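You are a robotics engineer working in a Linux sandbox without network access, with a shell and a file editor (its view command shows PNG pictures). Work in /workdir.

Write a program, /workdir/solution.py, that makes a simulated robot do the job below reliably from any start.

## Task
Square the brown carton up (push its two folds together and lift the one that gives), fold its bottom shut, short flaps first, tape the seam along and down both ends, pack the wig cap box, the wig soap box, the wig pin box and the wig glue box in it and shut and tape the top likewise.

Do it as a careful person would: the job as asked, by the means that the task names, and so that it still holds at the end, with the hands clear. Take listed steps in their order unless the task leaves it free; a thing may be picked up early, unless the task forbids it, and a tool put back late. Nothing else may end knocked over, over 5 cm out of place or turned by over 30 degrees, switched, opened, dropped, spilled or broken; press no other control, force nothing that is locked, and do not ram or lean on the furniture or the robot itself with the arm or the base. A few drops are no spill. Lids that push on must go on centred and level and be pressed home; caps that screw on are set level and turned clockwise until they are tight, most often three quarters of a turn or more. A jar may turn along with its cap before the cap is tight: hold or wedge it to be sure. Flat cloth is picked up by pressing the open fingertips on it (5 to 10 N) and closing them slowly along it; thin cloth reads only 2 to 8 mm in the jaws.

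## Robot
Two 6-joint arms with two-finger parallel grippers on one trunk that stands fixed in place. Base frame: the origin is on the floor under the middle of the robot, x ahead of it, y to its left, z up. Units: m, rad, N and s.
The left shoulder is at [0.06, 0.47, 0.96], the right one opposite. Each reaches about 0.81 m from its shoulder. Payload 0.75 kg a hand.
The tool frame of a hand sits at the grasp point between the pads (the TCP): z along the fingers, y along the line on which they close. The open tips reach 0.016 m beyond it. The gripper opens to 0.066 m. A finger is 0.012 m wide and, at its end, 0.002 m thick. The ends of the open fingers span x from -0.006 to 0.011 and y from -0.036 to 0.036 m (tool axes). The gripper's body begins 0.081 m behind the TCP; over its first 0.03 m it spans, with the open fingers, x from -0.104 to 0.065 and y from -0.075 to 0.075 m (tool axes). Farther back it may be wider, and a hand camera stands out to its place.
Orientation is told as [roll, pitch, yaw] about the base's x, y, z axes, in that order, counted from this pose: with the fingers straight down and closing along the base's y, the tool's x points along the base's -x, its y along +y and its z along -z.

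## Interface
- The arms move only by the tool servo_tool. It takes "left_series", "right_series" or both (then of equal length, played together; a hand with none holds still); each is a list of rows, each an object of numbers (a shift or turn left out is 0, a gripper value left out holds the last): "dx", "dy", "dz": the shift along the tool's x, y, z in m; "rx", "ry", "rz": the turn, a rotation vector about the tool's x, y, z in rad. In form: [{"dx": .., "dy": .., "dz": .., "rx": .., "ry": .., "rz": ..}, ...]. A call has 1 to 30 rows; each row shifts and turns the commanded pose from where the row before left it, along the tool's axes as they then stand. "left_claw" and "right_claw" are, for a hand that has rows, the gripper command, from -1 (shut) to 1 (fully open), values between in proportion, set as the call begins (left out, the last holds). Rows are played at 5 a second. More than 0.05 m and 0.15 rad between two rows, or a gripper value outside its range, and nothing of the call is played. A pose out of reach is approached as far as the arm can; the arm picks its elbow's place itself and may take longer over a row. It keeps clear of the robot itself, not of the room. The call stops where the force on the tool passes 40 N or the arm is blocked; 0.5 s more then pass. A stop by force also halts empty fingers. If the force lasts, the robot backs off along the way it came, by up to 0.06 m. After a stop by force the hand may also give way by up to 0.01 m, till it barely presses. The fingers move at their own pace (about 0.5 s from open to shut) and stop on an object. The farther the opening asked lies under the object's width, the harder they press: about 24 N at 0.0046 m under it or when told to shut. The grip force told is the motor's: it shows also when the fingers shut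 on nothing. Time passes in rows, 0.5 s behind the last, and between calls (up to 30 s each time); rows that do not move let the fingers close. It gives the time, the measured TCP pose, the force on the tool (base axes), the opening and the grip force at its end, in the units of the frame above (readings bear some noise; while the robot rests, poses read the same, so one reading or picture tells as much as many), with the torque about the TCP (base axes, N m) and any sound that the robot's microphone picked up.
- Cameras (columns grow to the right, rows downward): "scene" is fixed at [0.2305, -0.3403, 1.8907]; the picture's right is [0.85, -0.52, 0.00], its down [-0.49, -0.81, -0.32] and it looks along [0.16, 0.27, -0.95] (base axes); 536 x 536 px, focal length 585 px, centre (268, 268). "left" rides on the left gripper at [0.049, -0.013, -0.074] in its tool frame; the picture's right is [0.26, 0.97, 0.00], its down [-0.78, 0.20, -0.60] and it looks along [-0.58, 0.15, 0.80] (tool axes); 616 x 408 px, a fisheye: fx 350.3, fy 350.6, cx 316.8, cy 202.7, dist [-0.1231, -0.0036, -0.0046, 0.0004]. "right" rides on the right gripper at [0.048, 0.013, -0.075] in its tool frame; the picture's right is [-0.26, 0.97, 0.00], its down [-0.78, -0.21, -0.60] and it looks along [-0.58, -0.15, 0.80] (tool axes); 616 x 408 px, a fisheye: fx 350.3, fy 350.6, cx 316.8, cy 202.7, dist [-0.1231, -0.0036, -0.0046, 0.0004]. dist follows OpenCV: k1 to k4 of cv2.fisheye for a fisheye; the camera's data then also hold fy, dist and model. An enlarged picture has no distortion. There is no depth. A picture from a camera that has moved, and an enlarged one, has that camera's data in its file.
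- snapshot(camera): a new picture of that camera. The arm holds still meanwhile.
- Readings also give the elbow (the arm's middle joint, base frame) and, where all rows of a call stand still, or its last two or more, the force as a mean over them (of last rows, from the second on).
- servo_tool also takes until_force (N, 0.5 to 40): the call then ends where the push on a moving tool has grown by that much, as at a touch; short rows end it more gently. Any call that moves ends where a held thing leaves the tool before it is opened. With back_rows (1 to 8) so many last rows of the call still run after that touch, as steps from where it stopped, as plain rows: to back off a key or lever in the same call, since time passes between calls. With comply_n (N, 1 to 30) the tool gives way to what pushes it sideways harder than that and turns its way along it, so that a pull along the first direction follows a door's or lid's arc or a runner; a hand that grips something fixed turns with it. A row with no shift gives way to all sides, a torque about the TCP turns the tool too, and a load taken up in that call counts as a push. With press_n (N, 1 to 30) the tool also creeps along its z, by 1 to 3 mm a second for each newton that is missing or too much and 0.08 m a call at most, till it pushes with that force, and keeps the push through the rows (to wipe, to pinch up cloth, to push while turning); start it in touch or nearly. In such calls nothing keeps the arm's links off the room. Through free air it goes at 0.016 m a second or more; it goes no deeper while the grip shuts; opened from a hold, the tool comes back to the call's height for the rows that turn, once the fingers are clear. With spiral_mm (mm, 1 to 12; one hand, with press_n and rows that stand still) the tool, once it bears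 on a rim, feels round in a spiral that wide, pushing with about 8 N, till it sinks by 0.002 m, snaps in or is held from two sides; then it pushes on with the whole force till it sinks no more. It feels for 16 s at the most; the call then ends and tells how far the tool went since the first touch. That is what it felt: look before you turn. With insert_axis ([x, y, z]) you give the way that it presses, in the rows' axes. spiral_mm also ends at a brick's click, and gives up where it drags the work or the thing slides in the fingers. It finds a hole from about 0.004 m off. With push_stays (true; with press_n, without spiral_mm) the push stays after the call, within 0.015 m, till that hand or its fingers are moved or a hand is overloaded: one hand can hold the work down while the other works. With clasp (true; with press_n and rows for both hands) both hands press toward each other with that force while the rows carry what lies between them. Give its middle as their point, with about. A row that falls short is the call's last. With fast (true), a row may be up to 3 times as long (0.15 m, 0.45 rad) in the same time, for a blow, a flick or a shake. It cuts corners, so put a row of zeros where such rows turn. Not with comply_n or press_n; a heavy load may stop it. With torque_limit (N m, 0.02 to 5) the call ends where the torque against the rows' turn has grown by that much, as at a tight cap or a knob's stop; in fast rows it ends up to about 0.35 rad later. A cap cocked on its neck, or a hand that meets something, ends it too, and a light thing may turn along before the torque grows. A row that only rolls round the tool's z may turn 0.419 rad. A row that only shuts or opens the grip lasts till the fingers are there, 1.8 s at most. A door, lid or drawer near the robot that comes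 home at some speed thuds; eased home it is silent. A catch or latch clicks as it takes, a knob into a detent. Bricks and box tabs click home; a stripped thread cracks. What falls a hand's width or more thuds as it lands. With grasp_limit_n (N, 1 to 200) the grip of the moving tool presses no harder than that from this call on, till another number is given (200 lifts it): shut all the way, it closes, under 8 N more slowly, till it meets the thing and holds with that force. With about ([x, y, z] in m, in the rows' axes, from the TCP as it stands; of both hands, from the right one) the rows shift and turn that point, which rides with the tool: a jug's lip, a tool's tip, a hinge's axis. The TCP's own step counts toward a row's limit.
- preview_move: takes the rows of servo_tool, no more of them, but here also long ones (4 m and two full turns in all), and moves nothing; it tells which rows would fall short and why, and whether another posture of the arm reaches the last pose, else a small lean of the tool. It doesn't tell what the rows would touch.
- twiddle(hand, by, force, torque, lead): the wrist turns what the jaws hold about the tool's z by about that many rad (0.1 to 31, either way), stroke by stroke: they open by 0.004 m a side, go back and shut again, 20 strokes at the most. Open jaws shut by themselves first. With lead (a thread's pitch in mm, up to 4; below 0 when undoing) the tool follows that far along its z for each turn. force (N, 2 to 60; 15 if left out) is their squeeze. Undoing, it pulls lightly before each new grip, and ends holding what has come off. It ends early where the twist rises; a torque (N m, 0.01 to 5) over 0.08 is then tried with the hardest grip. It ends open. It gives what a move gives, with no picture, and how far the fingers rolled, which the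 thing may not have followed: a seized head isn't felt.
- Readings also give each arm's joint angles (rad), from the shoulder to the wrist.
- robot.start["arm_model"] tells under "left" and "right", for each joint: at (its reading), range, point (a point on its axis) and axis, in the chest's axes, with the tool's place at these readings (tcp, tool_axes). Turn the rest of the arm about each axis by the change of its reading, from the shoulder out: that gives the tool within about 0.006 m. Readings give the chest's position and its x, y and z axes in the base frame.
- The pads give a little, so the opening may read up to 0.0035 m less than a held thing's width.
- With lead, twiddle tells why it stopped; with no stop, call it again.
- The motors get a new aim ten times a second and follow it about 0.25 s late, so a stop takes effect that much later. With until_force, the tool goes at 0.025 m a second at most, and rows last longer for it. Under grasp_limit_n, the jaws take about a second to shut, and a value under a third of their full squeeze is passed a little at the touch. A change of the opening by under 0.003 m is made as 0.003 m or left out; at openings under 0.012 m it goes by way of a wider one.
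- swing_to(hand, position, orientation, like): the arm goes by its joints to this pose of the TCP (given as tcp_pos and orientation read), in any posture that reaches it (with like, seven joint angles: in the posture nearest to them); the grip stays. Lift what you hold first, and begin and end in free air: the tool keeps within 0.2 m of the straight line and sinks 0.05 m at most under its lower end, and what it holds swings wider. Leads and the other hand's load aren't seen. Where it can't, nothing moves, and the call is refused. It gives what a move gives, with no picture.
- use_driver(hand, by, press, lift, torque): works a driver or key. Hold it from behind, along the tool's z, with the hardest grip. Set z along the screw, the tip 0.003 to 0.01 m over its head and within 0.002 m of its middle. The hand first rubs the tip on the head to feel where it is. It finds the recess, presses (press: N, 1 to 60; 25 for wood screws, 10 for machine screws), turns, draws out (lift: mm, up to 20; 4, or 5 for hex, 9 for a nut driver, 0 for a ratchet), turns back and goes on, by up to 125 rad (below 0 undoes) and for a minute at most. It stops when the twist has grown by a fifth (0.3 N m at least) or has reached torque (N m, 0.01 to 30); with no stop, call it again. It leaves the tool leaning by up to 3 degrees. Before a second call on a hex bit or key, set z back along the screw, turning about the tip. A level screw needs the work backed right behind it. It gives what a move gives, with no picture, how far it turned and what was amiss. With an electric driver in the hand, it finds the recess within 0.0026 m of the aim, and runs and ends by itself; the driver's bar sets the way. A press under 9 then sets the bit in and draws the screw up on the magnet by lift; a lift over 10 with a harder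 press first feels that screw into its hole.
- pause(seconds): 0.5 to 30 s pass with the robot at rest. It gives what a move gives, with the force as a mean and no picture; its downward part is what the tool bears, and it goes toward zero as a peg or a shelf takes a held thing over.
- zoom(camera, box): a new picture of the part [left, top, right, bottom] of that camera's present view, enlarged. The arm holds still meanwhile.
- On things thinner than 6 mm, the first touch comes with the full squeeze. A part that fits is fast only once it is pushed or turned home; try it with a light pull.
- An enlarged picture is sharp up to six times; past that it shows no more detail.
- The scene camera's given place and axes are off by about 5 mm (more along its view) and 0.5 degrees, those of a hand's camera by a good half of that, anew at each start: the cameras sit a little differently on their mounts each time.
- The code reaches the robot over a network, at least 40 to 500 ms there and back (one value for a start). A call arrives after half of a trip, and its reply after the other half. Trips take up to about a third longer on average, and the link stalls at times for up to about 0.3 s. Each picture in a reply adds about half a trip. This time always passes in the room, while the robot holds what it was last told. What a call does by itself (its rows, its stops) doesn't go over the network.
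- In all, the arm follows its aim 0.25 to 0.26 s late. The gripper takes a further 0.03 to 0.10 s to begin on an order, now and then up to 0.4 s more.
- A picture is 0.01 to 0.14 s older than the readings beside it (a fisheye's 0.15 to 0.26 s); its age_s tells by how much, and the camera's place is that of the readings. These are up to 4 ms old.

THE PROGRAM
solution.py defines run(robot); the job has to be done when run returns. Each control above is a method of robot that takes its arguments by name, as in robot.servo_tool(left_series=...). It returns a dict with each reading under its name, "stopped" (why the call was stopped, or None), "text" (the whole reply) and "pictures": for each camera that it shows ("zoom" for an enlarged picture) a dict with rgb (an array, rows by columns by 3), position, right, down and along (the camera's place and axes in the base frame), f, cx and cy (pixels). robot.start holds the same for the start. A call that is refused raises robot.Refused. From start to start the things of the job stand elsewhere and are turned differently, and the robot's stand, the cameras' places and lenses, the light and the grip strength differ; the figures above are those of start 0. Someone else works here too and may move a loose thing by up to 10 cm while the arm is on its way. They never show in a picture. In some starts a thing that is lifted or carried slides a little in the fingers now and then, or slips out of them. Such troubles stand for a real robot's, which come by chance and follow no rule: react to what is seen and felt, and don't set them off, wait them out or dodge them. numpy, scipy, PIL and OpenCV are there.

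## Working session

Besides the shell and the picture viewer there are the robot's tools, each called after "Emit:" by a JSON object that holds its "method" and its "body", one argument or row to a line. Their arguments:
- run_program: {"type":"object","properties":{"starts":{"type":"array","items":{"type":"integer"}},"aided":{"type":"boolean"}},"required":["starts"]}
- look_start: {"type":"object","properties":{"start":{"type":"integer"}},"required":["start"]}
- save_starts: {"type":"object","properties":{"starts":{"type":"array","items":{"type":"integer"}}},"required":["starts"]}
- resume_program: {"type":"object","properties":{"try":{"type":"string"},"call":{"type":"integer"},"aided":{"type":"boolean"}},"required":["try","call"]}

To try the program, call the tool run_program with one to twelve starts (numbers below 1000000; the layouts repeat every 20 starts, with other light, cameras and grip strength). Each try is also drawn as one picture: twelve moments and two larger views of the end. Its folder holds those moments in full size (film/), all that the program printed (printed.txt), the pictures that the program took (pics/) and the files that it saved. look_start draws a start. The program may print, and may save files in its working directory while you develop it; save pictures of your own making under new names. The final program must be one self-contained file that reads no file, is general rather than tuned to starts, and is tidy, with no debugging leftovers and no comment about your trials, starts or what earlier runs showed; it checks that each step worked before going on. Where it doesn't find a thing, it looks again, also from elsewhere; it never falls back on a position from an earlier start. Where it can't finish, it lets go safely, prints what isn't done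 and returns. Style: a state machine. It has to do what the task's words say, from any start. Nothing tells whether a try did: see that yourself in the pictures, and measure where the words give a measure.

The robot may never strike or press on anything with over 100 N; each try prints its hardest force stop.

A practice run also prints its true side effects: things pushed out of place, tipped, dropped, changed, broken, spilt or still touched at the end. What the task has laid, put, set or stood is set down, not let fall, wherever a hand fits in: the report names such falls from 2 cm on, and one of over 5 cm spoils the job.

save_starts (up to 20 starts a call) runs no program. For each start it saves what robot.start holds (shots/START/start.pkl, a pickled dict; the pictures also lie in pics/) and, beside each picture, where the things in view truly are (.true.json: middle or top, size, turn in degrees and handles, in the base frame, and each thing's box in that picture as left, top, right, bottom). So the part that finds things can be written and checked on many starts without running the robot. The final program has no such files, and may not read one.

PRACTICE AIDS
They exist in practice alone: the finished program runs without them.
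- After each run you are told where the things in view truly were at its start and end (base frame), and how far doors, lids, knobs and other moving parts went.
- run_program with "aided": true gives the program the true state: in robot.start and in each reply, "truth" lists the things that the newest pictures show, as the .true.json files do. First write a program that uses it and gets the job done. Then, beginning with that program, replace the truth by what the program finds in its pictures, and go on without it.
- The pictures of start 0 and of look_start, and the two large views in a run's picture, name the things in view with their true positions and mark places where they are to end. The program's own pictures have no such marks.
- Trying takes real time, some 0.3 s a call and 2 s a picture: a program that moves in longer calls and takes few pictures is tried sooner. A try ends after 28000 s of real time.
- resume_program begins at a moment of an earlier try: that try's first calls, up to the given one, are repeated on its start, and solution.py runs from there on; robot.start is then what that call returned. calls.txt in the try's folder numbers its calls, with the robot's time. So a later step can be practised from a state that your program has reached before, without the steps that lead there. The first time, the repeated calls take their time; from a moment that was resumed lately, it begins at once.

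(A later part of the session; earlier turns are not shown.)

```bash
cd /workdir && cat src/d_plan.py src/m_hands.py src/m_survey.py
```

```text
# ---------------------------------------------------------------- keeping clear

def hand_balls(hand, width):
    """The hand as balls (x, y, z, radius) in its tool frame; the fingertips come first."""
    balls = []
    for back in (3, 11, 20, 30, 42, 55, 68, 80):
        radius, half = min(2.5 + 0.1 * back, 9), min(5.3 + 0.27 * back, 27)
        across = 500 * width + min(1 + 0.44 * back, 27) - radius
        balls += [(x * (half - radius), s * across, back, radius) for s in (-1, 1) for x in (-1, 1)]
    balls += [(x, y, 102, 13) for x in (-8, 8) for y in np.linspace(-63, 63, 8)]
    balls += [(52, -13 * SIDE[hand], 95, 16), (34, -13 * SIDE[hand], 108, 12), (-42, 0, 140, 15), (-26, -15, 113, 12), (-26, 15, 113, 12)]
    balls += [(x, y, back, 16) for x in (-70, -90) for y in (-10, 10) for back in (133, 146)]
    balls += [(0, 0, back, 32) for back in (132, 160, 188, 216)]
    return np.array(balls) * [0.001, 0.001, -0.001, 0.001] + [0, 0, TIP, 0]


FINGERTIPS = 16


def arm_balls(hand, q, T, shape):
    """Centres and radii of hand and forearm for a row of postures."""
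    lean = q[:, 1] + q[:, 2]
    fore = np.stack([np.cos(q[:, 0]) * np.sin(lean), np.sin(q[:, 0]) * np.sin(lean), np.cos(lean)], -1)
    wrist = T[:, :3, 3] - HAND * T[:, :3, 2]
    links = wrist[:, None] - fore[:, None] * np.linspace(0.04, FOREARM, 6)[:, None]
    centres = np.einsum("nij,bj->nbi", T[:, :3, :3], shape[:, :3]) + T[:, None, :3, 3]
    return np.concatenate([centres, links], 1), np.r_[shape[:, 3], np.full(6, 0.035)]


def distances(points, blocks):
    """How far each point lies from the nearest of some blocks, given as (frame, half sizes)."""
    if not blocks:
        return np.full(points.shape[:-1], np.inf)
    frames, halves = np.array([b[0] for b in blocks]), np.array([b[1] for b in blocks])
    axes = frames[:, :3, :3].transpose(1, 0, 2).reshape(3, -1)
    origins = np.einsum("mi,mij->mj", frames[:, :3, 3], frames[:, :3, :3])
    beyond = np.abs((points @ axes).reshape(*points.shape[:-1], -1, 3) - origins) - halves
    return (np.linalg.norm(np.maximum(beyond, 0), axis=-1) + np.minimum(beyond.max(-1), 0)).min(-1)


def block(low, high):
    low, high = np.array(low, float), np.array(high, float)
    return pose((low + high) / 2), (high - low) / 2


TRUNK = [block((-0.4, -0.7, 0.3), (0.16, 0.7, 0.89))]
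TABLE_TOP = block((-1, -2, 0), (2, 2, TABLE))


def postures(hand, T):
    """Joint angles for a row of poses: with the wrist bent one way, and bent the other."""
    w = T[:, :3, 3] - HAND * T[:, :3, 2] - shoulder(hand)
    upper, bend = np.hypot(UPPER, ELBOW_SET), np.arctan2(ELBOW_SET, UPPER)
    cosine = ((w * w).sum(1) - upper ** 2 - FOREARM ** 2) / (2 * upper * FOREARM)
    elbow = np.arccos(np.clip(cosine, -1, 1))
    lean = np.arctan2(np.hypot(w[:, 0], w[:, 1]), w[:, 2])
    lean -= np.arctan2(FOREARM * np.sin(elbow), upper + FOREARM * np.cos(elbow))
    arm = [np.arctan2(w[:, 1], w[:, 0]), lean - bend, elbow + bend - np.maximum(cosine - 1, 0)]
    fore = Rotation.from_euler("ZY", np.column_stack([arm[0], lean + elbow])).as_matrix()
    M = fore.transpose(0, 2, 1) @ T[:, :3, :3]
    return [np.column_stack(arm + [np.arctan2(s * M[:, 1, 2], s * M[:, 0, 2]), s * np.arccos(np.clip(M[:, 2, 2], -1, 1)),
                                   np.arctan2(s * M[:, 2, 1], -s * M[:, 2, 0])]) for s in (1, -1)]


def strain(q):
    """A cost for a row of postures; from 100 on they can't be gone through."""
    ends = np.minimum(q - Q_LOW, Q_HIGH - q).min()
    elbow, wrist = q[:, 2].min() - STRETCHED, np.abs(q[:, 4]).min()
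    jump = np.abs(np.diff(q, axis=0)).max() if len(q) > 1 else 0
    lack = max(0.08 - ends, 0.04 - elbow, 0.15 - wrist, jump - 1.2)
    return (100 + 100 * lack if lack > 0 else 0) + sum(
        weight * max(0, 1 - value / ample) ** 2 for weight, value, ample in ((4, ends, 0.5), (6, elbow, 0.6), (5, wrist, 0.6)))


def dense(path, step=0.02, turn=0.15):
    """A path with poses filled in, and for each of them the number of the nearest given pose."""
    poses, numbers = [path[0]], [0]
    for i, (A, B) in enumerate(zip(path, path[1:])):
        far, angle = gap(A, B)
        count = int(max(far / step, angle / turn)) + 1
        poses += [blend(A, B, (k + 1) / count) for k in range(count)]
        numbers += [i + round((k + 1) / count) for k in range(count)]
    return np.array(poses), np.array(numbers)


def arm_blocks(hand, q, width):
    """An arm as blocks, for the other one to keep clear of."""
    T = forward(hand, q)
    parts = [((0, 0, 17), (11, 500 * width + 10, 18)), ((0, 0, 62), (26, 500 * width + 26, 27)), ((0, 0, 102), (21, 76, 13)),
             ((45, -13 * SIDE[hand], 100), (22, 16, 20)), ((-68, 0, 139), (38, 26, 22)), ((0, 0, 180), (32, 32, 68))]
    blocks = [(T @ pose(np.array(at) * [0.001, 0.001, -0.001] + TIP * Z), np.array(half) / 1000) for at, half in parts]
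    fore = rot(Z, q[0]) @ rot(Y, q[1] + q[2])
    return blocks + [(pose(T[:3, 3] - HAND * T[:3, 2] - fore[:, 2] * FOREARM / 2, fore), np.array([0.035, 0.035, 0.18]))]


def gaps(hand, q, T, shape, blocks, skip=0):
    """The least gap between the arm and the blocks in each of some postures."""
    centres, radii = arm_balls(hand, q, T, shape)
    return (distances(centres[:, skip:], blocks) - radii[skip:]).min(1)


def tight(room_left, ample):
    return 8 * max(0, 1 - room_left / ample) ** 2


class Way:
    """A path for one hand, with the joint angles that go with it and its cost."""

    def __init__(self, hand, key, path, q, cost):
        self.hand, self.key, self.path, self.q, self.cost = hand, key, path, q, cost
        self.gap = self.graze = np.inf


def choose(hand, options, shape, fixed, scenes=None, near=None, ample=0.02):
    """The best of some paths, given as (key, cost, poses).

    scenes gives, for a key, two lists of blocks for each pose: those to keep clear of, and those that the fingertips work on.
    """
    ways = []
    for key, cost, path in options:
        for q in postures(hand, np.array(path)):
            away = 0 if near is None else 0.2 * np.abs(q[0] - near)[3:].sum()
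            ways.append(Way(hand, key, path, q, cost + strain(q) + away))
    ways.sort(key=lambda way: way.cost)
    best = None
    for way in ways:
        if best is not None and way.cost >= best.cost:
            break
        T, bare = np.array(way.path), way.cost
        way.gap = min(gaps(hand, way.q, T, shape, fixed).min(), gaps(hand, way.q, T, shape, [TABLE_TOP], 2 * FINGERTIPS).min())
        way.cost = bare + tight(way.gap, ample)
        for i, (avoided, touched) in list(enumerate(scenes(way.key) if scenes else []))[::-1]:
            if best is not None and way.cost >= best.cost:
                break
            way.gap = min(way.gap, gaps(hand, way.q[i:i + 1], T[i:i + 1], shape, avoided)[0])
            way.graze = min(way.graze, gaps(hand, way.q[i:i + 1], T[i:i + 1], shape, touched, FINGERTIPS)[0])
            way.cost = bare + tight(way.gap, ample) + tight(way.graze + 0.004, 0.012) / 2
        if best is None or way.cost < best.cost:
            best = way
    return best


def detours(hand, start, goal, shape, blocks):
    """Ways from one posture to another: straight away, a swing by the joints, and straight in; the best first."""
    def straight(q, rise, inward, back=0.0):
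        T = forward(hand, q)
        if rise + inward + back == 0:
            return 0, q
        poses = dense([T, shifted(T, rise * Z + inward * unit((shoulder(hand) - T[:3, 3]) * [1, 1, 0]) - back * T[:3, 2])])[0]
        Q = follow(hand, q, poses[1:])
        clear = gaps(hand, Q, poses, shape, blocks)
        stuck = min(room(p) for p in Q[1:]) < 0.02 or np.abs(np.diff(Q, axis=0)).max() > 0.4
        return 0.6 + 4 * (rise + inward + back) + 100 * stuck + 3 * tight(clear[1:].min() + 0.002 - min(clear[0], 0), min(max(clear[0], 0.004), 0.02)), Q[-1]

    def swung(*through):
        cost = 0
        for a, b in zip(through, through[1:]):
            Q = np.linspace(a, b, int(np.abs(b - a).max() / 0.08) + 2)
            T = np.array([forward(hand, q) for q in Q])
            chord = np.linspace(T[0, :3, 3], T[-1, :3, 3], len(T))
            strays = np.linalg.norm(T[:, :3, 3] - chord, axis=1).max() > 0.18 or T[:, 2, 3].min() < chord[:, 2].min() - 0.04
            cost += 0.5 + 50 * strays + 3 * tight(gaps(hand, Q, T, shape, blocks).min(), 0.045)
        return cost

    steps = ((0, 0), (0.04, 0), (0.08, 0.03), (0.14, 0.08), (0.2, 0.12), (0.03, 0.08), (0.08, 0.16), (0.3, 0.15), (0, 0, 0.08), (0, 0.07, 0.07))
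    outs, ins = ([straight(q, *step) for step in steps] for q in (start, goal))
    found = []
    for cost, a, b in sorted(((c + d, a, b) for c, a in outs for d, b in ins), key=lambda way: way[0]):
        if found and cost + 0.5 > min(way[0] for way in found) + 0.5:
            break
        found.append((cost + swung(a, b), [a, b]))
        if found[-1][0] > cost + 2:
            middle = np.r_[0.6 * (a[0] + b[0]) / 2, -0.5, 1.7, (a[3:] + b[3:]) / 2]
            found.append((cost + swung(a, middle, b), [a, middle, b]))
    return sorted(found, key=lambda way: way[0])




# ---------------------------------------------------------------- the work place

TRAYS = ("order tray", "gun tray")
GUN_PARTS = (((37, 9, 0), 0, (54, 23, 29)), ((37, 9, 0), 45, (54, 23, 29)), ((37, 9, 0), 90, (54, 23, 29)), ((37, 9, 0), 135, (54, 23, 29)),
             ((-80, -17.5, 0), 0, (74, 11, 17)), ((115, -40, 0), 0, (39, 23, 29)))
NO_LOAD = np.zeros((0, 4))


def parts(name, T, half):
    if name != GUN:
        return [(T, half)]
    return [(T @ pose(np.array(at) / 1000, rot(Z, rad(turn))), np.array(size) / 1000) for at, turn, size in GUN_PARTS]


def tip_pose(tip, R, edge=0.0):
    """The tool pose that puts the middle of the fingertips, or an edge of them, at a point."""
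    return pose(tip - R @ [edge, 0, TIP], R)


def other(hand):
    return HANDS[hand == "left"]


class Bench:
    """The robot with what it knows of the things round it; maybe lists other ways in which the carton may now be."""

    def __init__(self, robot):
        self.robot, self.body = robot, Body(robot)
        self.things, self.carton, self.maybe, self.fumbled = {}, None, [], set()
        self.loads = {hand: NO_LOAD for hand in HANDS}

    def shape(self, hand, width=None):
        return np.r_[hand_balls(hand, self.body[hand].width if width is None else width), self.loads[hand]]

    def fixed(self, but=()):
        """The trunk and the known things, as blocks."""
        return TRUNK + [part for name, thing in self.things.items() if name not in but for part in parts(name, *thing)]

    def arm(self, hand):
        """An arm with what it holds, as blocks."""
        arm = self.body[hand]
        return arm_blocks(hand, arm.joints, arm.width) + [(arm.at @ pose(ball[:3]), np.full(3, 0.85 * ball[3])) for ball in self.loads[hand]]

    def holds(self, hand):
        return len(self.loads[hand]) > 0

    def obstacles(self, hand):
        return self.fixed() + self.arm(other(hand)) + (self.carton.blocks() if self.carton else [])

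    def free_place(self, place, heading):
        """The place nearest to a wanted one, to its left or right, where the standing carton keeps off the trays and off a hand at the gun."""
        rim = np.array([(x * (LENGTH / 2 + CARD), y * (WIDTH / 2 + CARD), 0) for x in np.linspace(-1, 1, 21) for y in np.linspace(-1, 1, 15)])
        taken = [self.things[name] for name in TRAYS] + [(self.gun_home @ pose(PINCHED), np.array([0.03, 0.082, 0.05]))]
        for aside in sorted(np.arange(-0.1, 0.16, 0.004), key=abs):
            free = place + aside * np.array([-0.25, 1])
            if distances(rim @ rot(Z, heading).T + [*free, TABLE + 0.005], taken).min() > 0.012:
                return free
        raise Trouble("there is no room for the carton between the trays")

    def sweep(self, hand, q):
        """Turn a hand's joints evenly to a posture: by a swing or, where the robot finds none, in rows."""
        try:
            self.body.swing(hand, q)
        except self.robot.Refused:
            self.note("refused")
            self.body.move(0.2, **{hand: [forward(hand, between) for between in np.linspace(self.body[hand].q, q, 13)[1:]]})

    def travel(self, hand, q, width=None):
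        """Bring a hand to a posture, round all that is known to be in the way."""
        arm = self.body[hand]
        shape = self.shape(hand, max(arm.width, width or 0))
        claws = {} if width is None else {hand: width}
        if np.abs(q - arm.q).max() < 0.06:
            return self.body.move(0.15, claws, **{hand: forward(hand, q)})
        for cost, through in detours(hand, arm.q, q, shape, self.obstacles(hand) + [TABLE_TOP])[:3]:
            self.note("travel", hand, round(cost, 1), len(through))
            if cost > 30:
                break
            try:
                if through[0] is not arm.q:
                    self.body.move(0.2, **{hand: forward(hand, through[0])})
                for posture in through[1:]:
                    self.sweep(hand, posture)
            except Cramped:
                continue
            if through[-1] is not q or claws:
                self.body.move(0.15, claws, **{hand: forward(hand, q)})
            return
        raise Cramped("the %s hand finds no free way" % hand)

    def enter(self, way, width=None):
        """Bring a hand to the beginning of a way."""
        self.note(way.hand, way.key, "cost %.1f gap %.0f graze %.0f" % (way.cost, way.gap * 1000, way.graze * 1000), way.q[0].round(2), way.q[-1].round(2))
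        if way.cost > 40:
            raise Cramped("the %s hand can't get at its work" % way.hand)
        self.travel(way.hand, way.q[0], width)

    def draw_back(self, hand):
        """Draw a hand out of what it is at: back along its fingers, or as nearly so as the arm can."""
        arm = self.body[hand]
        back = -arm.goal[:3, 2]
        for way in (0.05 * back + 0.02 * Z, 0.06 * Z, 0.04 * unit(shoulder(hand) - arm.goal[:3, 3]) + 0.03 * Z):
            poses = dense([arm.goal, shifted(arm.goal, way)])[0]
            joints = follow(hand, arm.q, poses[1:])
            if min(room(q) for q in joints[1:]) > 0.02 and gaps(hand, joints, poses, self.shape(hand), TRUNK).min() > 0.01:
                return self.body.move(0.08, **{hand: poses[-1]})


# ---------------------------------------------------------------- looking round

LOOKOUTS = np.array([(0.3, -0.5, 2.4, 0.1, 0.6, -0.7), (-0.2, -0.4, 2.5, 0.4, 1.1, -1.1), (-0.2, 0.3, 1.1, 0.3, 1.3, -1.8),
                     (1.2, -0.1, 2.2, -1.1, 1.4, -1.0), (0.8, -0.2, 2.0, -0.9, 0.8, -0.4), (1.2, -0.2, 2.2, -0.7, 0.8, 0.3),
                     (0.8, 0.1, 1.8, 0.1, 1.0, 0.2), (0.2, -0.4, 2.0, 0.0, 1.1, -0.6)])
PARKED, RAISED, OVERHEAD = ({hand: np.array(offsets) * [1, SIDE[hand], 1] for hand in HANDS} for offsets in (
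    ((-0.1, 0.3, 0.31), (-0.03, 0.33, 0.3), (-0.13, 0.33, 0.26)),
    ((-0.12, 0.2, 0.4), (-0.05, 0.24, 0.38), (-0.16, 0.24, 0.34)),
    ((-0.04, 0.07, 0.25), (-0.09, 0.04, 0.25), (0.0, 0.12, 0.23))))


def mirrored(hand, q):
    """A posture of the right arm, as the given arm takes it."""
    s = -SIDE[hand]
    return q * np.array([s, 1, 1, s, 1, s])


def leaning_sheet(points):
    """The block of the leaflet that stands behind the work: the plane with the most spots on it."""
    points = points[distances(points, [block((0.45, -0.45, TABLE + 0.02), (1.05, 0.65, TABLE + 0.3))]) < 0]
    if len(points) < 100:
        return None
    a, b, c = points[np.random.default_rng(0).integers(len(points), size=(3, 300))]
    normals = unit(np.cross(b - a, c - a))
    on = (np.abs(points @ normals.T - (a * normals).sum(1)) < 0.005) & (np.abs(normals[:, 0]) > 0.3)
    points = points[on[:, on.sum(0).argmax()]]
    normal = np.linalg.svd(points - points.mean(0), full_matrices=False)[2][2]
    R = aim(normal, Z)
    left, right = np.percentile(points @ R[:, 0], (1, 99))
    foot = points.mean(0) - R[:, 1] * (points[:, 2].mean() - TABLE) / R[2, 1]
    middle = foot + R[:, 0] * ((left + right) / 2 - foot @ R[:, 0]) + 0.15 * R[:, 1]
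    return pose(middle, R), np.array([(right - left) / 2 + 0.03, 0.15, 0.005])


class Surveyor(Bench):

    def views(self, *hands):
        self.robot.pause(seconds=0.5)
        return [View(self.robot.snapshot(camera=hand)["pictures"][hand], self.body[hand], self.gains[hand], self.arm(other(hand)))
                for hand in hands]

    def calibrate(self):
        """Look over the table from many postures, and find the errors of the arms from what the pictures have in common."""
        self.gains = {hand: np.ones(3, np.float32) for hand in HANDS}
        views = self.views(*HANDS)
        for hand in HANDS:
            for q in mirrored(hand, LOOKOUTS) + [0.25 * (hand == "right"), 0, 0, 0, 0, 0]:
                self.body.swing(hand, q)
                views += self.views(hand)
        sightings = Sightings(views)
        errors, meeting = sightings.fit()
        self.note("calibrated", meeting, len(sightings.pairs), [(e * np.r_[[57.3] * 6, [1000] * 3, [57.3] * 3]).round(2) for e in errors.values()])
        if meeting < 500:
            raise Trouble("the pictures have too little in common to calibrate the arms by")
        self.body.correct(errors)
        self.mounts = {view.hand: view.mount for view in views}
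        self.gains = {hand: white_balance([view for view in views if view.hand == hand]) for hand in HANDS}
        for view in views:
            view.errors, view.T, view.gains = errors[view.hand], view.placed(errors[view.hand]), self.gains[view.hand]
        return views, sightings.points(errors)

    def take_stock(self):
        """Calibrate, and find the leaflet, the things on their trays and, roughly, the flat carton between them."""
        views, points = self.calibrate()
        self.dump("cal", views)
        sheet = leaning_sheet(points)
        self.things = {"leaflet": sheet} if sheet else {}
        colours = [Colours(view) for view in views]
        for name in HALVES:
            if not self.found(name, colours):
                self.search(name)
        self.gun_home = self.things[GUN][0]
        row = np.array([self.things[name][0][:3, 3] for name in BOXES]) * [1, 1, 0]
        along = np.linalg.svd(row - row.mean(0))[2][0]
        self.things["gun tray"] = shifted(self.gun_home, (TABLE + 0.005 - self.gun_home[2, 3]) * Z), np.array([0.17, 0.075, 0.005])
        self.things["order tray"] = pose(row.mean(0) + (TABLE + 0.005) * Z, aim(Z, np.cross(Z, along))), np.array([0.16, 0.075, 0.005])
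        self.carton = Carton(pose(), rad(2)).on_table(LYING, (row.mean(0) + self.gun_home[:3, 3]) / 2)

    def watch(self, hand, target, offsets):
        """Bring a hand's camera to one of some offsets from a point, which then shows between the open fingers."""
        options = [((number, roll), number / 2, [pose(target + offset, aim(-offset, X) @ rot(Z, rad(roll)) @ rot(X, rad(-9))) @ inv(self.mounts[hand])])
                   for number, offset in enumerate(np.array(offsets)) for roll in range(0, 360, 20)]
        self.enter(choose(hand, options, hand_balls(hand, JAW), self.obstacles(hand), None, self.body[hand].joints, 0.05), JAW)

    def park(self, hand, places=PARKED):
        """Take a hand out of the way, to where its camera sees the carton."""
        self.watch(hand, self.carton.T[:3, 3], places[hand])

    def found(self, name, colours, foot=TRAY_FLOOR):
        """Whether a thing shows in some views; its place is then noted."""
        taken = [self.things[GUN]] if name != GUN and GUN in self.things else []
        halves = [HALVES[name]] + [HALVES[name][[0, 2, 1]]] * (name in self.fumbled)
        fits = [(*fit_thing(colours, name, half, spot_thing(colours, name, half, foot, taken)), half) for half in halves]
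        T, quality, _, half = max(fits, key=lambda fit: fit[2])
        self.tcheck(name, T, quality, colours)
        if quality < (0.35 if name == GUN else 0.12) or distances(T[:3, 3], taken) < 0.02:
            return False
        self.things[name] = T, half
        return True

    def shows(self, name):
        """Look for a thing outside of the carton, from above: where it last was, and then all over its side of the table."""
        hand = "left" if name == GUN else "right"
        last = [self.things[name][0][:3, 3]] if name in self.things else []
        for place in last + [np.array([0.43, y * SIDE[hand], TABLE]) for y in (0.3, 0.45, 0.1)]:
            self.watch(hand, place, OVERHEAD[hand] * (1.2 if name == GUN else 1))
            view, = self.views(hand)
            view.hidden += self.carton.blocks() if self.carton else []
            if self.found(name, [Colours(view)]):
                return True
        return False

    def search(self, name):
        if not self.shows(name):
            raise Trouble("the %s isn't to be seen" % name)

    def stays(self, name, hand):
        """Whether a thing, seen from a hand that is about to take it, is still where it was noted."""
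        T, half = self.things[name]
        colours = [Colours(view) for view in self.views(hand)]
        now, quality, _ = fit_thing(colours, name, half, T)
        self.tcheck(name, now, quality, colours)
        moved = inv(T) @ now
        turn = wrap(np.arctan2(moved[1, 0], moved[0, 0]), np.pi)
        return quality > 0.1 and (np.abs(moved[:2, 3]) < (0.02 if name == GUN else 0.009, 0.008)).all() and abs(turn) < rad(8)

    def find_carton(self, first=PARKED):
        """Look at the carton from both sides, and from higher up if need be; gives the views."""
        for places in (first, RAISED):
            for hand in HANDS:
                self.park(hand, places)
            views = self.views(*HANDS)
            edges, fits = [Edges(view) for view in views], []
            guesses = [self.carton] + [guess for guess in self.maybe if guess is not self.carton]
            for reach, turn in ((0.03, rad(15)), (0.12, rad(36))):
                fits += [fit_carton(edges, guess, reach, turn) for guess in guesses]
                best = max(fits, key=lambda fit: fit[1])[0]
                if clearness(edges, best) > 0.085:
                    break
            self.kcheck(views, best, clearness(edges, best), fits)
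            if clearness(edges, best) > 0.05:
                self.carton, self.maybe = best, [best]
                return views
        raise Trouble("the carton isn't to be seen")

    def follow_carton(self, hand):
        """Check with one parked hand that the carton still stands where it was seen."""
        edges = [Edges(view) for view in self.views(hand)]
        k = fit_carton(edges, self.carton, 0.02, rad(9))[0]
        self.kcheck([e.view for e in edges], k, clearness(edges, k), [])
        if clearness(edges, k) < 0.06 or gap(k.T, self.carton.T)[0] > 0.008:
            self.find_carton()
```

```bash
cd /workdir && cat src/n_square.py src/p_flaps.py
```

```text
# ---------------------------------------------------------------- squaring the carton up

LYING = np.column_stack([Y, Z, X])
BUCKLING = ((24, 0.0015), (25, 0.0005), (26, 0.002))
CORNERS = (2, 8, 20, 30, 45, 60, 75, 90, 101, 112, 122, 129, 131)
PUSHES = (24, 24, 13, 10, 7, 6, 5, 4, 4, 4, 4, 4, 5)
TILTS = {"left": (0, 4, 15, 20, 17, 12, 9, 9, 11, 22, 32, 39, 41), "right": (0, 0, 0, 0, 2, 4, 6, 9, 11, 22, 32, 39, 41)}
EASING = ((120, 32), (108, 20), (96, 8), (88, 0))
LEAVING = ((0.02, 0.01), (0.03, 0.06))
SQUARED_Y, EDGE, BESIDE, PINNING = 0.06, 0.0055, 0.011, 8


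class Squarer(Surveyor):

    def flat_shift(self):
        """How far to drag the flat carton, so that it is within easy reach and leaves both hands room."""
        k = self.carton
        left_hand = apply(k.T, [(y, 0.055, -0.031) for y in np.arange(0.281, 0, -0.035)])
        right_side = apply(k.T, [(-0.185, 0, -0.127), (-0.185, 0, 0.127)] + [(y, 0, 0) for y in np.arange(-0.205, 0, 0.05)])

        def cost(shift):
            camera, *knuckles = distances(left_hand + shift, parts(GUN, *self.things[GUN])) - 0.016
            return (tight(camera, 0.03) / 3 + tight(min(knuckles), 0.025)
                    + tight(distances(right_side + shift, [self.things["order tray"]]).min(), 0.018)
                    + (max(abs(k.T[0, 3] + shift[0] - 0.412) - 0.008, 0) / 0.012) ** 2 + (shift[1] / 0.06) ** 2)

        best = min(grid(0.18, 0.005) * [1, 0.6, 0], key=cost)
        return best * (cost(0 * best) > cost(best) + 1.5)

    def drag_flat(self):
        """Press the flat carton down with open fingertips, ahead of its middle, and pull it along the table."""
        k, shift = self.carton, self.flat_shift()
        top = np.r_[(k.T[:3, 3] + 0.075 * unit(shift))[:2], TABLE + 0.017]
        ways = []
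        for hand in HANDS:
            out, options = unit((top - shoulder(hand)) * [1, 1, 0]), []
            for lean in (0, 6, 12):
                at = tip_pose(top, aim(out * np.sin(rad(lean)) - Z * np.cos(rad(lean)), np.cross(Z, out)))
                options.append((lean, (lean / 8) ** 2, [shifted(at, d) for d in (0.03 * Z, 0 * Z, shift - 0.005 * Z, shift + 0.03 * Z)]))
            ways.append(choose(hand, options, hand_balls(hand, 0.045), self.fixed(), None, self.body[hand].joints))
        way = min(ways, key=lambda way: way.cost)
        hand = way.hand
        self.enter(way, 0.045)
        self.body.move(0.06, **{hand: way.path[1]})
        self.body.land(**{hand: -9 * Z})
        self.body.move(0.03, push={hand: [-7 * Z, 3 * unit(shift) - 7 * Z]}, **{hand: [shifted(self.body[hand].goal, s * shift) for s in (0.1, 1)]})
        self.body.move(0.08, push={hand: 0 * Z}, **{hand: way.path[3]})
        self.carton = k.at(shifted(k.T, shift))

    def square(self, attempt):
        """Push the two folds together, lift one, bend the carton well past square and let it spring back.

        The right arm can't lift while it pushes hard far from its shoulder; there the left fold is lifted first.
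        """
        k = self.carton
        across = unit(k.T[:3, 0] * [1, 1, 0])
        foot = np.r_[k.panels()["front"][0][:2, 3], TABLE] - across * LENGTH / 2
        begun = np.degrees(k.corner) if k.corner > rad(12) else 0
        far = np.linalg.norm((foot - WIDTH * across - shoulder("right"))[:2]) > 0.555
        stages = [(begun, 0, np.interp(begun, CORNERS, PUSHES))]
        stages += [s for s in zip(CORNERS, TILTS["left" if far else "right"], PUSHES) if s[0] > 1.2 * begun]
        free = distances(foot + np.outer((-0.127, 0, 0.127), np.cross(across, Z)), [self.things["order tray"]]).min() - 0.012
        slide = 0 if begun else np.clip(foot[1] + LENGTH / 2 - min(SQUARED_Y, self.things[GUN][0][1, 3] - 0.3), 0, max(free, 0))
        found = {hand: np.zeros(3) for hand in HANDS}

        def fold(hand, corner, tilt, key, off=0.0, up=0.0):
            """The pose that puts the edge of the shut fingertips on a fold's hinge."""
            (lean, flip, more), rise = key, max(corner, 2) - tilt
            if hand == "left":
                reach = LENGTH * np.array([np.cos(rad(tilt)), np.sin(rad(tilt))])
                steep, lean = np.interp(corner, (25, 90), (71, 42 + more)), lean - np.interp(corner, (25, 90), (0, 10))
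            else:
                steep = np.interp(corner, (15, 35, 90, 160), (60 + more, 54, 52, 35))
                reach = WIDTH * np.array([-np.cos(rad(rise)), np.sin(rad(rise))])
            tip = foot + found[hand] + (reach[0] + SIDE[hand] * off - np.interp(rise, (20, 80), (0, slide))) * across + (reach[1] + CARD + up) * Z
            fingers = -SIDE[hand] * across * np.cos(rad(steep)) - Z * np.sin(rad(steep))
            return tip_pose(tip, rot(across, -rad(lean)) @ aim(fingers, flip * SIDE[hand] * np.cross(across, Z)), -EDGE * flip)

        def shaped(corner, tilt):
            state = Carton(pose(R=rot(np.cross(across, Z), rad(tilt)) @ aim(np.cross(across, Z), Z)), rad(max(corner, 2)))
            left = apply(state.panels()["front"][0], [LENGTH / 2, 0, -CARD / 2])
            return state.at(shifted(state.T, apply(fold("left", corner, tilt, (0, 1, 0)), [-EDGE, 0, TIP]) - left)).blocks()

        def lying(corner, share):
            middle = foot + (LENGTH / 2 - share * slide - WIDTH / 2 * np.cos(rad(corner))) * across
            return Carton(k.T, rad(corner)).on_table(aim(np.cross(across, Z), Z), middle)

        ways, course = {}, [s[:2] for s in stages] + list(EASING)
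        scene = [([], [])] * 2 + [([], shaped(*s)) for s in course]
        for hand, leans in (("left", (15, 25, 35)), ("right", (0, 10, 20, 30))):
            keys = [(lean, flip, more) for lean in leans for flip in (1, -1) for more in (0, 8)]
            options = [(key, ((key[0] - leans[0]) / 20) ** 2 + 0.5 * (key[1] < 0) + key[2] / 10,
                        [fold(hand, begun, 0, key, BESIDE, up) for up in (0.04, 0)] + [fold(hand, *s, key) for s in course]
                        + [fold(hand, 88, 0, key, *step) for step in LEAVING]) for key in keys]
            ways[hand] = choose(hand, options, hand_balls(hand, 0), self.fixed(but=TRAYS), lambda key: scene, self.body[hand].joints)
        for way in ways.values():
            self.enter(way, 0.0)

        def both(corner, tilt, off=0.0, up=0.0):
            return {hand: fold(hand, corner, tilt, way.key, off, up) for hand, way in ways.items()}

        def diagonal(poses):
            left, right = (apply(poses[hand], [-EDGE * ways[hand].key[1], 0, TIP]) for hand in HANDS)
            return left - right

        def span():
            return np.linalg.norm(diagonal({hand: self.body[hand].at for hand in HANDS}))

        def run(speed, states):
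            poses = [both(corner, tilt) for corner, tilt, _ in states]
            push = {hand: [-SIDE[hand] * force * unit(diagonal(p)) - PINNING * Z * (hand == "left" and corner < 25 and not tilt)
                           for (corner, tilt, force), p in zip(states, poses)] for hand in HANDS}
            self.body.move(speed, push=push, rows=3, **{hand: [p[hand] for p in poses] for hand in HANDS})

        def over_table(hand, T):
            return apply(T, [EDGE * ways[hand].key[1], 0, TIP])[2] - TABLE

        def buckle(force, higher):
            """With the left tip pinned on the table, push the flat carton against it and lift a fold."""
            found["right"][2] += higher
            self.body.move(0.05, push={"right": 0 * Z}, **both(0, 0))
            self.body.settle("right", within=0.001)
            found["right"] += (found["left"] - found["right"]) @ across * across
            self.body.move(0.02, right=both(0, 0, -0.005)["right"])
            found["right"] += (self.body["right"].miss() @ across + 0.005) * across
            self.body["right"].yield_to(both(0, 0)["right"])
            run(0.03, [(0, 0, force)])
            flat = span()
            self.check("pressed")
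            if abs(flat - LENGTH - WIDTH) > 0.014 or self.body["left"].miss()[2] > 0.002:
                raise Trouble("the fingertips don't bear on the folds")
            run(0.02, [(corner, tilt, force) for corner, tilt, _ in stages[1:3]] + stages[3:4])
            self.note("span", round(flat * 1000, 1), round(span() * 1000, 1), {hand: (1000 * off).round(1) for hand, off in found.items()})
            self.check("opening")
            if not flat - 0.014 < span() < flat - 0.0025:
                raise Trouble("the flat carton doesn't open")

        beside, feeling = both(begun, 0, BESIDE), HANDS[:1 if begun else 2]
        self.body.move(0.05, **{hand: shifted(T, (0.004 - over_table(hand, T)) * Z * (hand in feeling)) for hand, T in beside.items()})
        self.body.land(**{hand: -PINNING * Z for hand in feeling})
        for hand in feeling:
            T = self.body[hand].goal
            found[hand] = np.r_[(T - beside[hand])[:2, 3], over_table(hand, T)] + SIDE[hand] * BESIDE * across
        self.note("table", {hand: (1000 * off).round(1) for hand, off in found.items()})
        if max(off[2] for off in found.values()) > 0.005:
            raise Trouble("a hand has come down on something")
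        self.maybe += [lying(corner, share) for corner, share in ((90, 1), (70, 1), (45, 0.5), (20, 0))]
        if begun:
            found["right"][:2] = found["left"][:2]
        else:
            buckle(*BUCKLING[attempt % len(BUCKLING)])
        run(0.045, stages[0 if begun else 4:])
        self.check("opened")
        self.robot.pause(seconds=17)
        self.check("held")
        run(0.06, [(*state, 1) for state in EASING])
        self.body.move(0.08, push={hand: 0 * Z for hand in HANDS}, **{hand: [both(88, 0, *step)[hand] for step in LEAVING] for hand in HANDS})
        self.carton = lying(90, 1)


# ---------------------------------------------------------------- turning the carton up and folding its flaps

SEAM = rad(35)
HANGING = rad(62)
LONG, SHORT = {"left": "back", "right": "front"}, {"left": "left", "right": "right"}
# a long flap's angle, the fingertip's reach from the hinge, and the push that this takes inward and downward
ARC = np.array([(0, 0.055, 5, 0), (17, 0.057, 7, 2), (35, 0.055, 4, 3), (53, 0.044, 2.5, 4.5), (72, 0.038, 0.5, 6), (89, 0.046, 0, 7)])
PROP_REACH, NOTCH = 0.028, 0.0505


class Folder(Squarer):

    def turn_up(self, place):
        """Pinch the upper one of the near flaps, swing the lying carton under it and tip it onto its far flaps."""
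        k = self.carton
        hinge, foot = np.array([0, (WIDTH + CARD) / 2, -HEIGHT / 2]), np.array([0, -WIDTH / 2 - CARD, HEIGHT / 2 + FLAP])
        turn = wrap(SEAM - k.heading())
        stood = k.on_table(rot(Z, turn) @ k.T[:3, :3] @ rot(X, np.pi / 2), place)

        def rolled(angle, lift, late=1):
            share = np.clip(angle / HANGING, 0, 1) ** late
            R = rot(Z, turn * share) @ k.T[:3, :3] @ rot(X, angle)
            edge = apply(k.T, foot) * (1 - share) + apply(stood.T, foot) * share
            return pose(edge - R @ foot + lift * Z, R)

        def grip(T, bend, slant, flip, along, depth=0.026, aside=0.0, back=0.0):
            R = rot(X, bend) @ rot(Y, -slant) @ aim(Z, flip * Y)
            return T @ tip_pose(hinge + along * X + rot(X, bend) @ [0, aside, depth - FLAP] - back * R[:, 2], R)

        def path(pitch, late, *hold):
            open_at = k.T @ pose(rot(X, pitch) @ [0, 0, FLAP] - FLAP * Z)
            swing = [grip(rolled(s * HANGING, 0.025 * min(3 * s, 1), late), pitch + s * (rad(30) - pitch), *hold) for s in np.linspace(0, 1, 10)]
            tip = [grip(rolled(rad(a), lift), rad(bend), *hold) for a, bend, lift in ((72, 24, 0.008), (81, 15, 0.002), (90, 5, -0.002))]
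            return ([grip(open_at, pitch, *hold, 0.03, 0.016, back) for back in (0.06, 0)] + swing + tip
                    + [grip(stood.T, rad(5), *hold, back=0.06)])

        keys = [(pitch, late, slant, flip, along) for pitch in rad([10, 20, 30, 38]) for late in (1, 4) for slant in rad([-45, -30, -15, 0, 15])
                for flip in (1, -1) for along in (-0.04, -0.02, 0)]
        options = [(key, ((key[0] - rad(15)) / rad(12)) ** 2 + key[1] / 4 + (key[2] / rad(45)) ** 2 + (key[4] / 0.05) ** 2, path(*key)) for key in keys]
        scene = [(k.blocks(but=[("back", "lower")]), [])] * 2
        hand = "right"
        way = choose(hand, options, hand_balls(hand, 0.05), self.fixed(), lambda key: scene, self.body[hand].joints, 0.015)
        self.enter(way, 0.06)
        self.body.move(0.06, **{hand: way.path[1]})
        self.body.move(0.03, {hand: 0.0}, rows=4, **{hand: way.path[2]})
        self.note("pinched", self.body[hand].width)
        self.maybe += [stood.flipped(), k.on_table(rot(Z, turn / 2) @ k.T[:3, :3], place)]
        try:
            if self.body[hand].width < 0.0012:
                raise Trouble("the fingers have missed the flap")
            self.body.move(0.12, **{hand: way.path[3:-4]})
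            self.check("hanging")
            self.body.move(0.08, **{hand: way.path[-4:-1]})
            self.check("down")
        finally:
            self.body.grip(**{hand: 0.03})
        self.body.move(0.08, **{hand: way.path[-1]})
        self.carton = stood.flipped()

    def reach_flaps(self, walls, courses, holds):
        """Plan ways on which a fingertip of each hand runs over one of two facing flaps.

        A course lists the flap's angle, the tip's reach from the hinge and how far it keeps off the flap.
        """
        k = self.carton
        states = [k.folded([walls[hand] for hand in HANDS], rad(angles)) for angles in zip(*(courses[hand][:, 0] for hand in HANDS))]

        def plan(hand, offset, mate):
            wall = walls[hand]
            hinge = k.panels()[wall][0][:3, 0] * SIDE[hand]
            tips = [state.on_flap(wall, r, off) + offset * hinge for state, (_, r, off) in zip(states, courses[hand])]
            options = [(key, cost, [pose(tip, k.T[:3, :3]) @ hold for tip, hold in zip(tips, poses)]) for key, cost, poses in holds(hand)]
            mine, under = [(wall, "upper"), wall], [(w, "upper") for w in WALLS if walls is LONG]
            others = [arm_blocks("right", q, mate.key[0]) for q in mate.q] if mate else [[]] * len(states)
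            scene = [(state.blocks(but=mine + under) + blocks, [state.panels()[name] for name in mine]) for state, blocks in zip(states, others)]
            return choose(hand, options, hand_balls(hand, max(key[0] for key, _, _ in options)), self.fixed(), lambda key: scene, self.body[hand].joints)

        plans = []
        for offset in (-0.04, -0.02, 0, 0.02, 0.04):
            right = plan("right", offset, None)
            plans.append((right, plan("left", offset, right), (offset / 0.04) ** 2))
        ways = min(plans, key=lambda plan: plan[0].cost + plan[1].cost + plan[2])[:2]
        for way in ways:
            self.enter(way, way.key[0])
        return {way.hand: way.path for way in ways}

    def fold(self, walls):
        """Fold two facing flaps level in turn; pushed together, only the weaker would give, and the carton slide away.

        The hand that waits props the carton: at first low on its flap, afterwards with its open fingers astride its wall's edge.
        """
        k = self.carton
        bent = {hand: np.degrees(k.flaps[FLAPS.index((wall, "upper"))]) for hand, wall in walls.items()}
        outward = {hand: k.panels()[wall][0][:3, 2] for hand, wall in walls.items()}
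        first, second = sorted(HANDS, key=lambda hand: -max(bent[hand], 15))
        stages = {first: np.r_[ARC, [ARC[-1]] * len(ARC)][:, :2], second: np.r_[[(0, PROP_REACH)] * len(ARC), ARC[:, :2]]}
        courses = {}
        for hand, course in stages.items():
            wide = 0.028 + 0.06 * np.sin(rad(max(0, -bent[hand])))
            courses[hand] = np.array([(0, 0.105, wide + 0.01), (*course[0], wide)] + [(*stage, 0.002) for stage in course])

        def holds(hand):
            out = k.T[:3, :3].T @ outward[hand]
            for slant in rad([20, 28, 36]):
                opening = NOTCH / np.cos(slant)
                for tilt in rad([-40, -27, -14, 0, 14, 27, 40]):
                    for flip in (1, -1):
                        R = aim(-Z * np.cos(slant) - out * np.sin(slant), flip * out) @ rot(Y, tilt)
                        hold = tip_pose(flip * opening / 2 * R[:, 1], R, -0.006 * np.sign(tilt))
                        yield (opening, slant, tilt, flip), ((slant - rad(32)) / rad(15)) ** 2 + tilt ** 2, [hold] * len(courses[hand])

        paths = self.reach_flaps(walls, courses, holds)
        self.body.move(0.1, **{hand: path[1:3] for hand, path in paths.items()})
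        self.check("at")
        bearing = 0 * Z
        for start, hand in ((2, first), (2 + len(ARC), second)):
            needed = ARC[:, 2:] * np.clip((ARC[:, :1] - bent[hand]) / 17, 0, 1) * (1 if walls is LONG else 0.7)
            push = {hand: [-inward * outward[hand] - down * Z for inward, down in needed],
                    other(hand): [inward * outward[hand] + bearing for inward, _ in needed]}
            bearing = push[hand][-1]
            self.body.move(0.06, push=push, **{h: path[start:start + len(ARC)] for h, path in paths.items()})
            self.check("folded " + hand)
        self.robot.pause(seconds=3 if walls is LONG else 0.5)
        self.body.move(0.12, {hand: JAW for hand in HANDS}, {hand: 0 * Z for hand in HANDS},
                       **{hand: [shifted(path[-1], rise * Z + out * outward[hand]) for rise, out in ((0.04, 0.012), (0.085, 0.045))] for hand, path in paths.items()})
        self.carton = k.folded(walls.values(), rad(52))

    def tuck(self, seconds):
        """Push both short flaps far past level and keep them there, so that they spring back to about level."""
        angles = np.array([45, 45, 62, 80, 100, 120, 136, 148])
        course = np.c_[angles, np.interp(angles, [90, 130], [0.055, 0.044]), [0.04] + [0.002] * 7]

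        def holds(hand):
            return [((0.0, first, tilt, flip), ((28 - first) / 12) ** 2,
                     [tip_pose(0 * Z, rot(X, rad(tilt)) @ aim(-Z * np.cos(a) - SIDE[hand] * X * np.sin(a), flip * X))
                      for a in np.interp(angles, [45, 90, 130, 160], rad([first, 0.72 * first, 0.3 * first, -2]))])
                    for first in (28, 16) for tilt in (-36, -28, -20, -10, 0, 10, 20, 28, 36) for flip in (1, -1)]

        k = self.carton
        paths = self.reach_flaps(SHORT, {hand: course for hand in HANDS}, holds)
        push = {hand: [-3 * min(a / 90, 1) * k.folded([wall], rad(a)).panels()[wall, "upper"][0][:3, 2] for a in angles[1:]] for hand, wall in SHORT.items()}
        self.body.move(0.07, push=push, **{hand: path[1:] for hand, path in paths.items()})
        self.body.settle(*HANDS, within=0.004, tries=1)
        self.robot.pause(seconds=seconds)
        self.check("held")
        self.body.move(0.12, push={hand: 0 * Z for hand in HANDS}, **{hand: path[-2::-1] for hand, path in paths.items()})
        self.carton = k.folded(SHORT.values(), rad(92))
```

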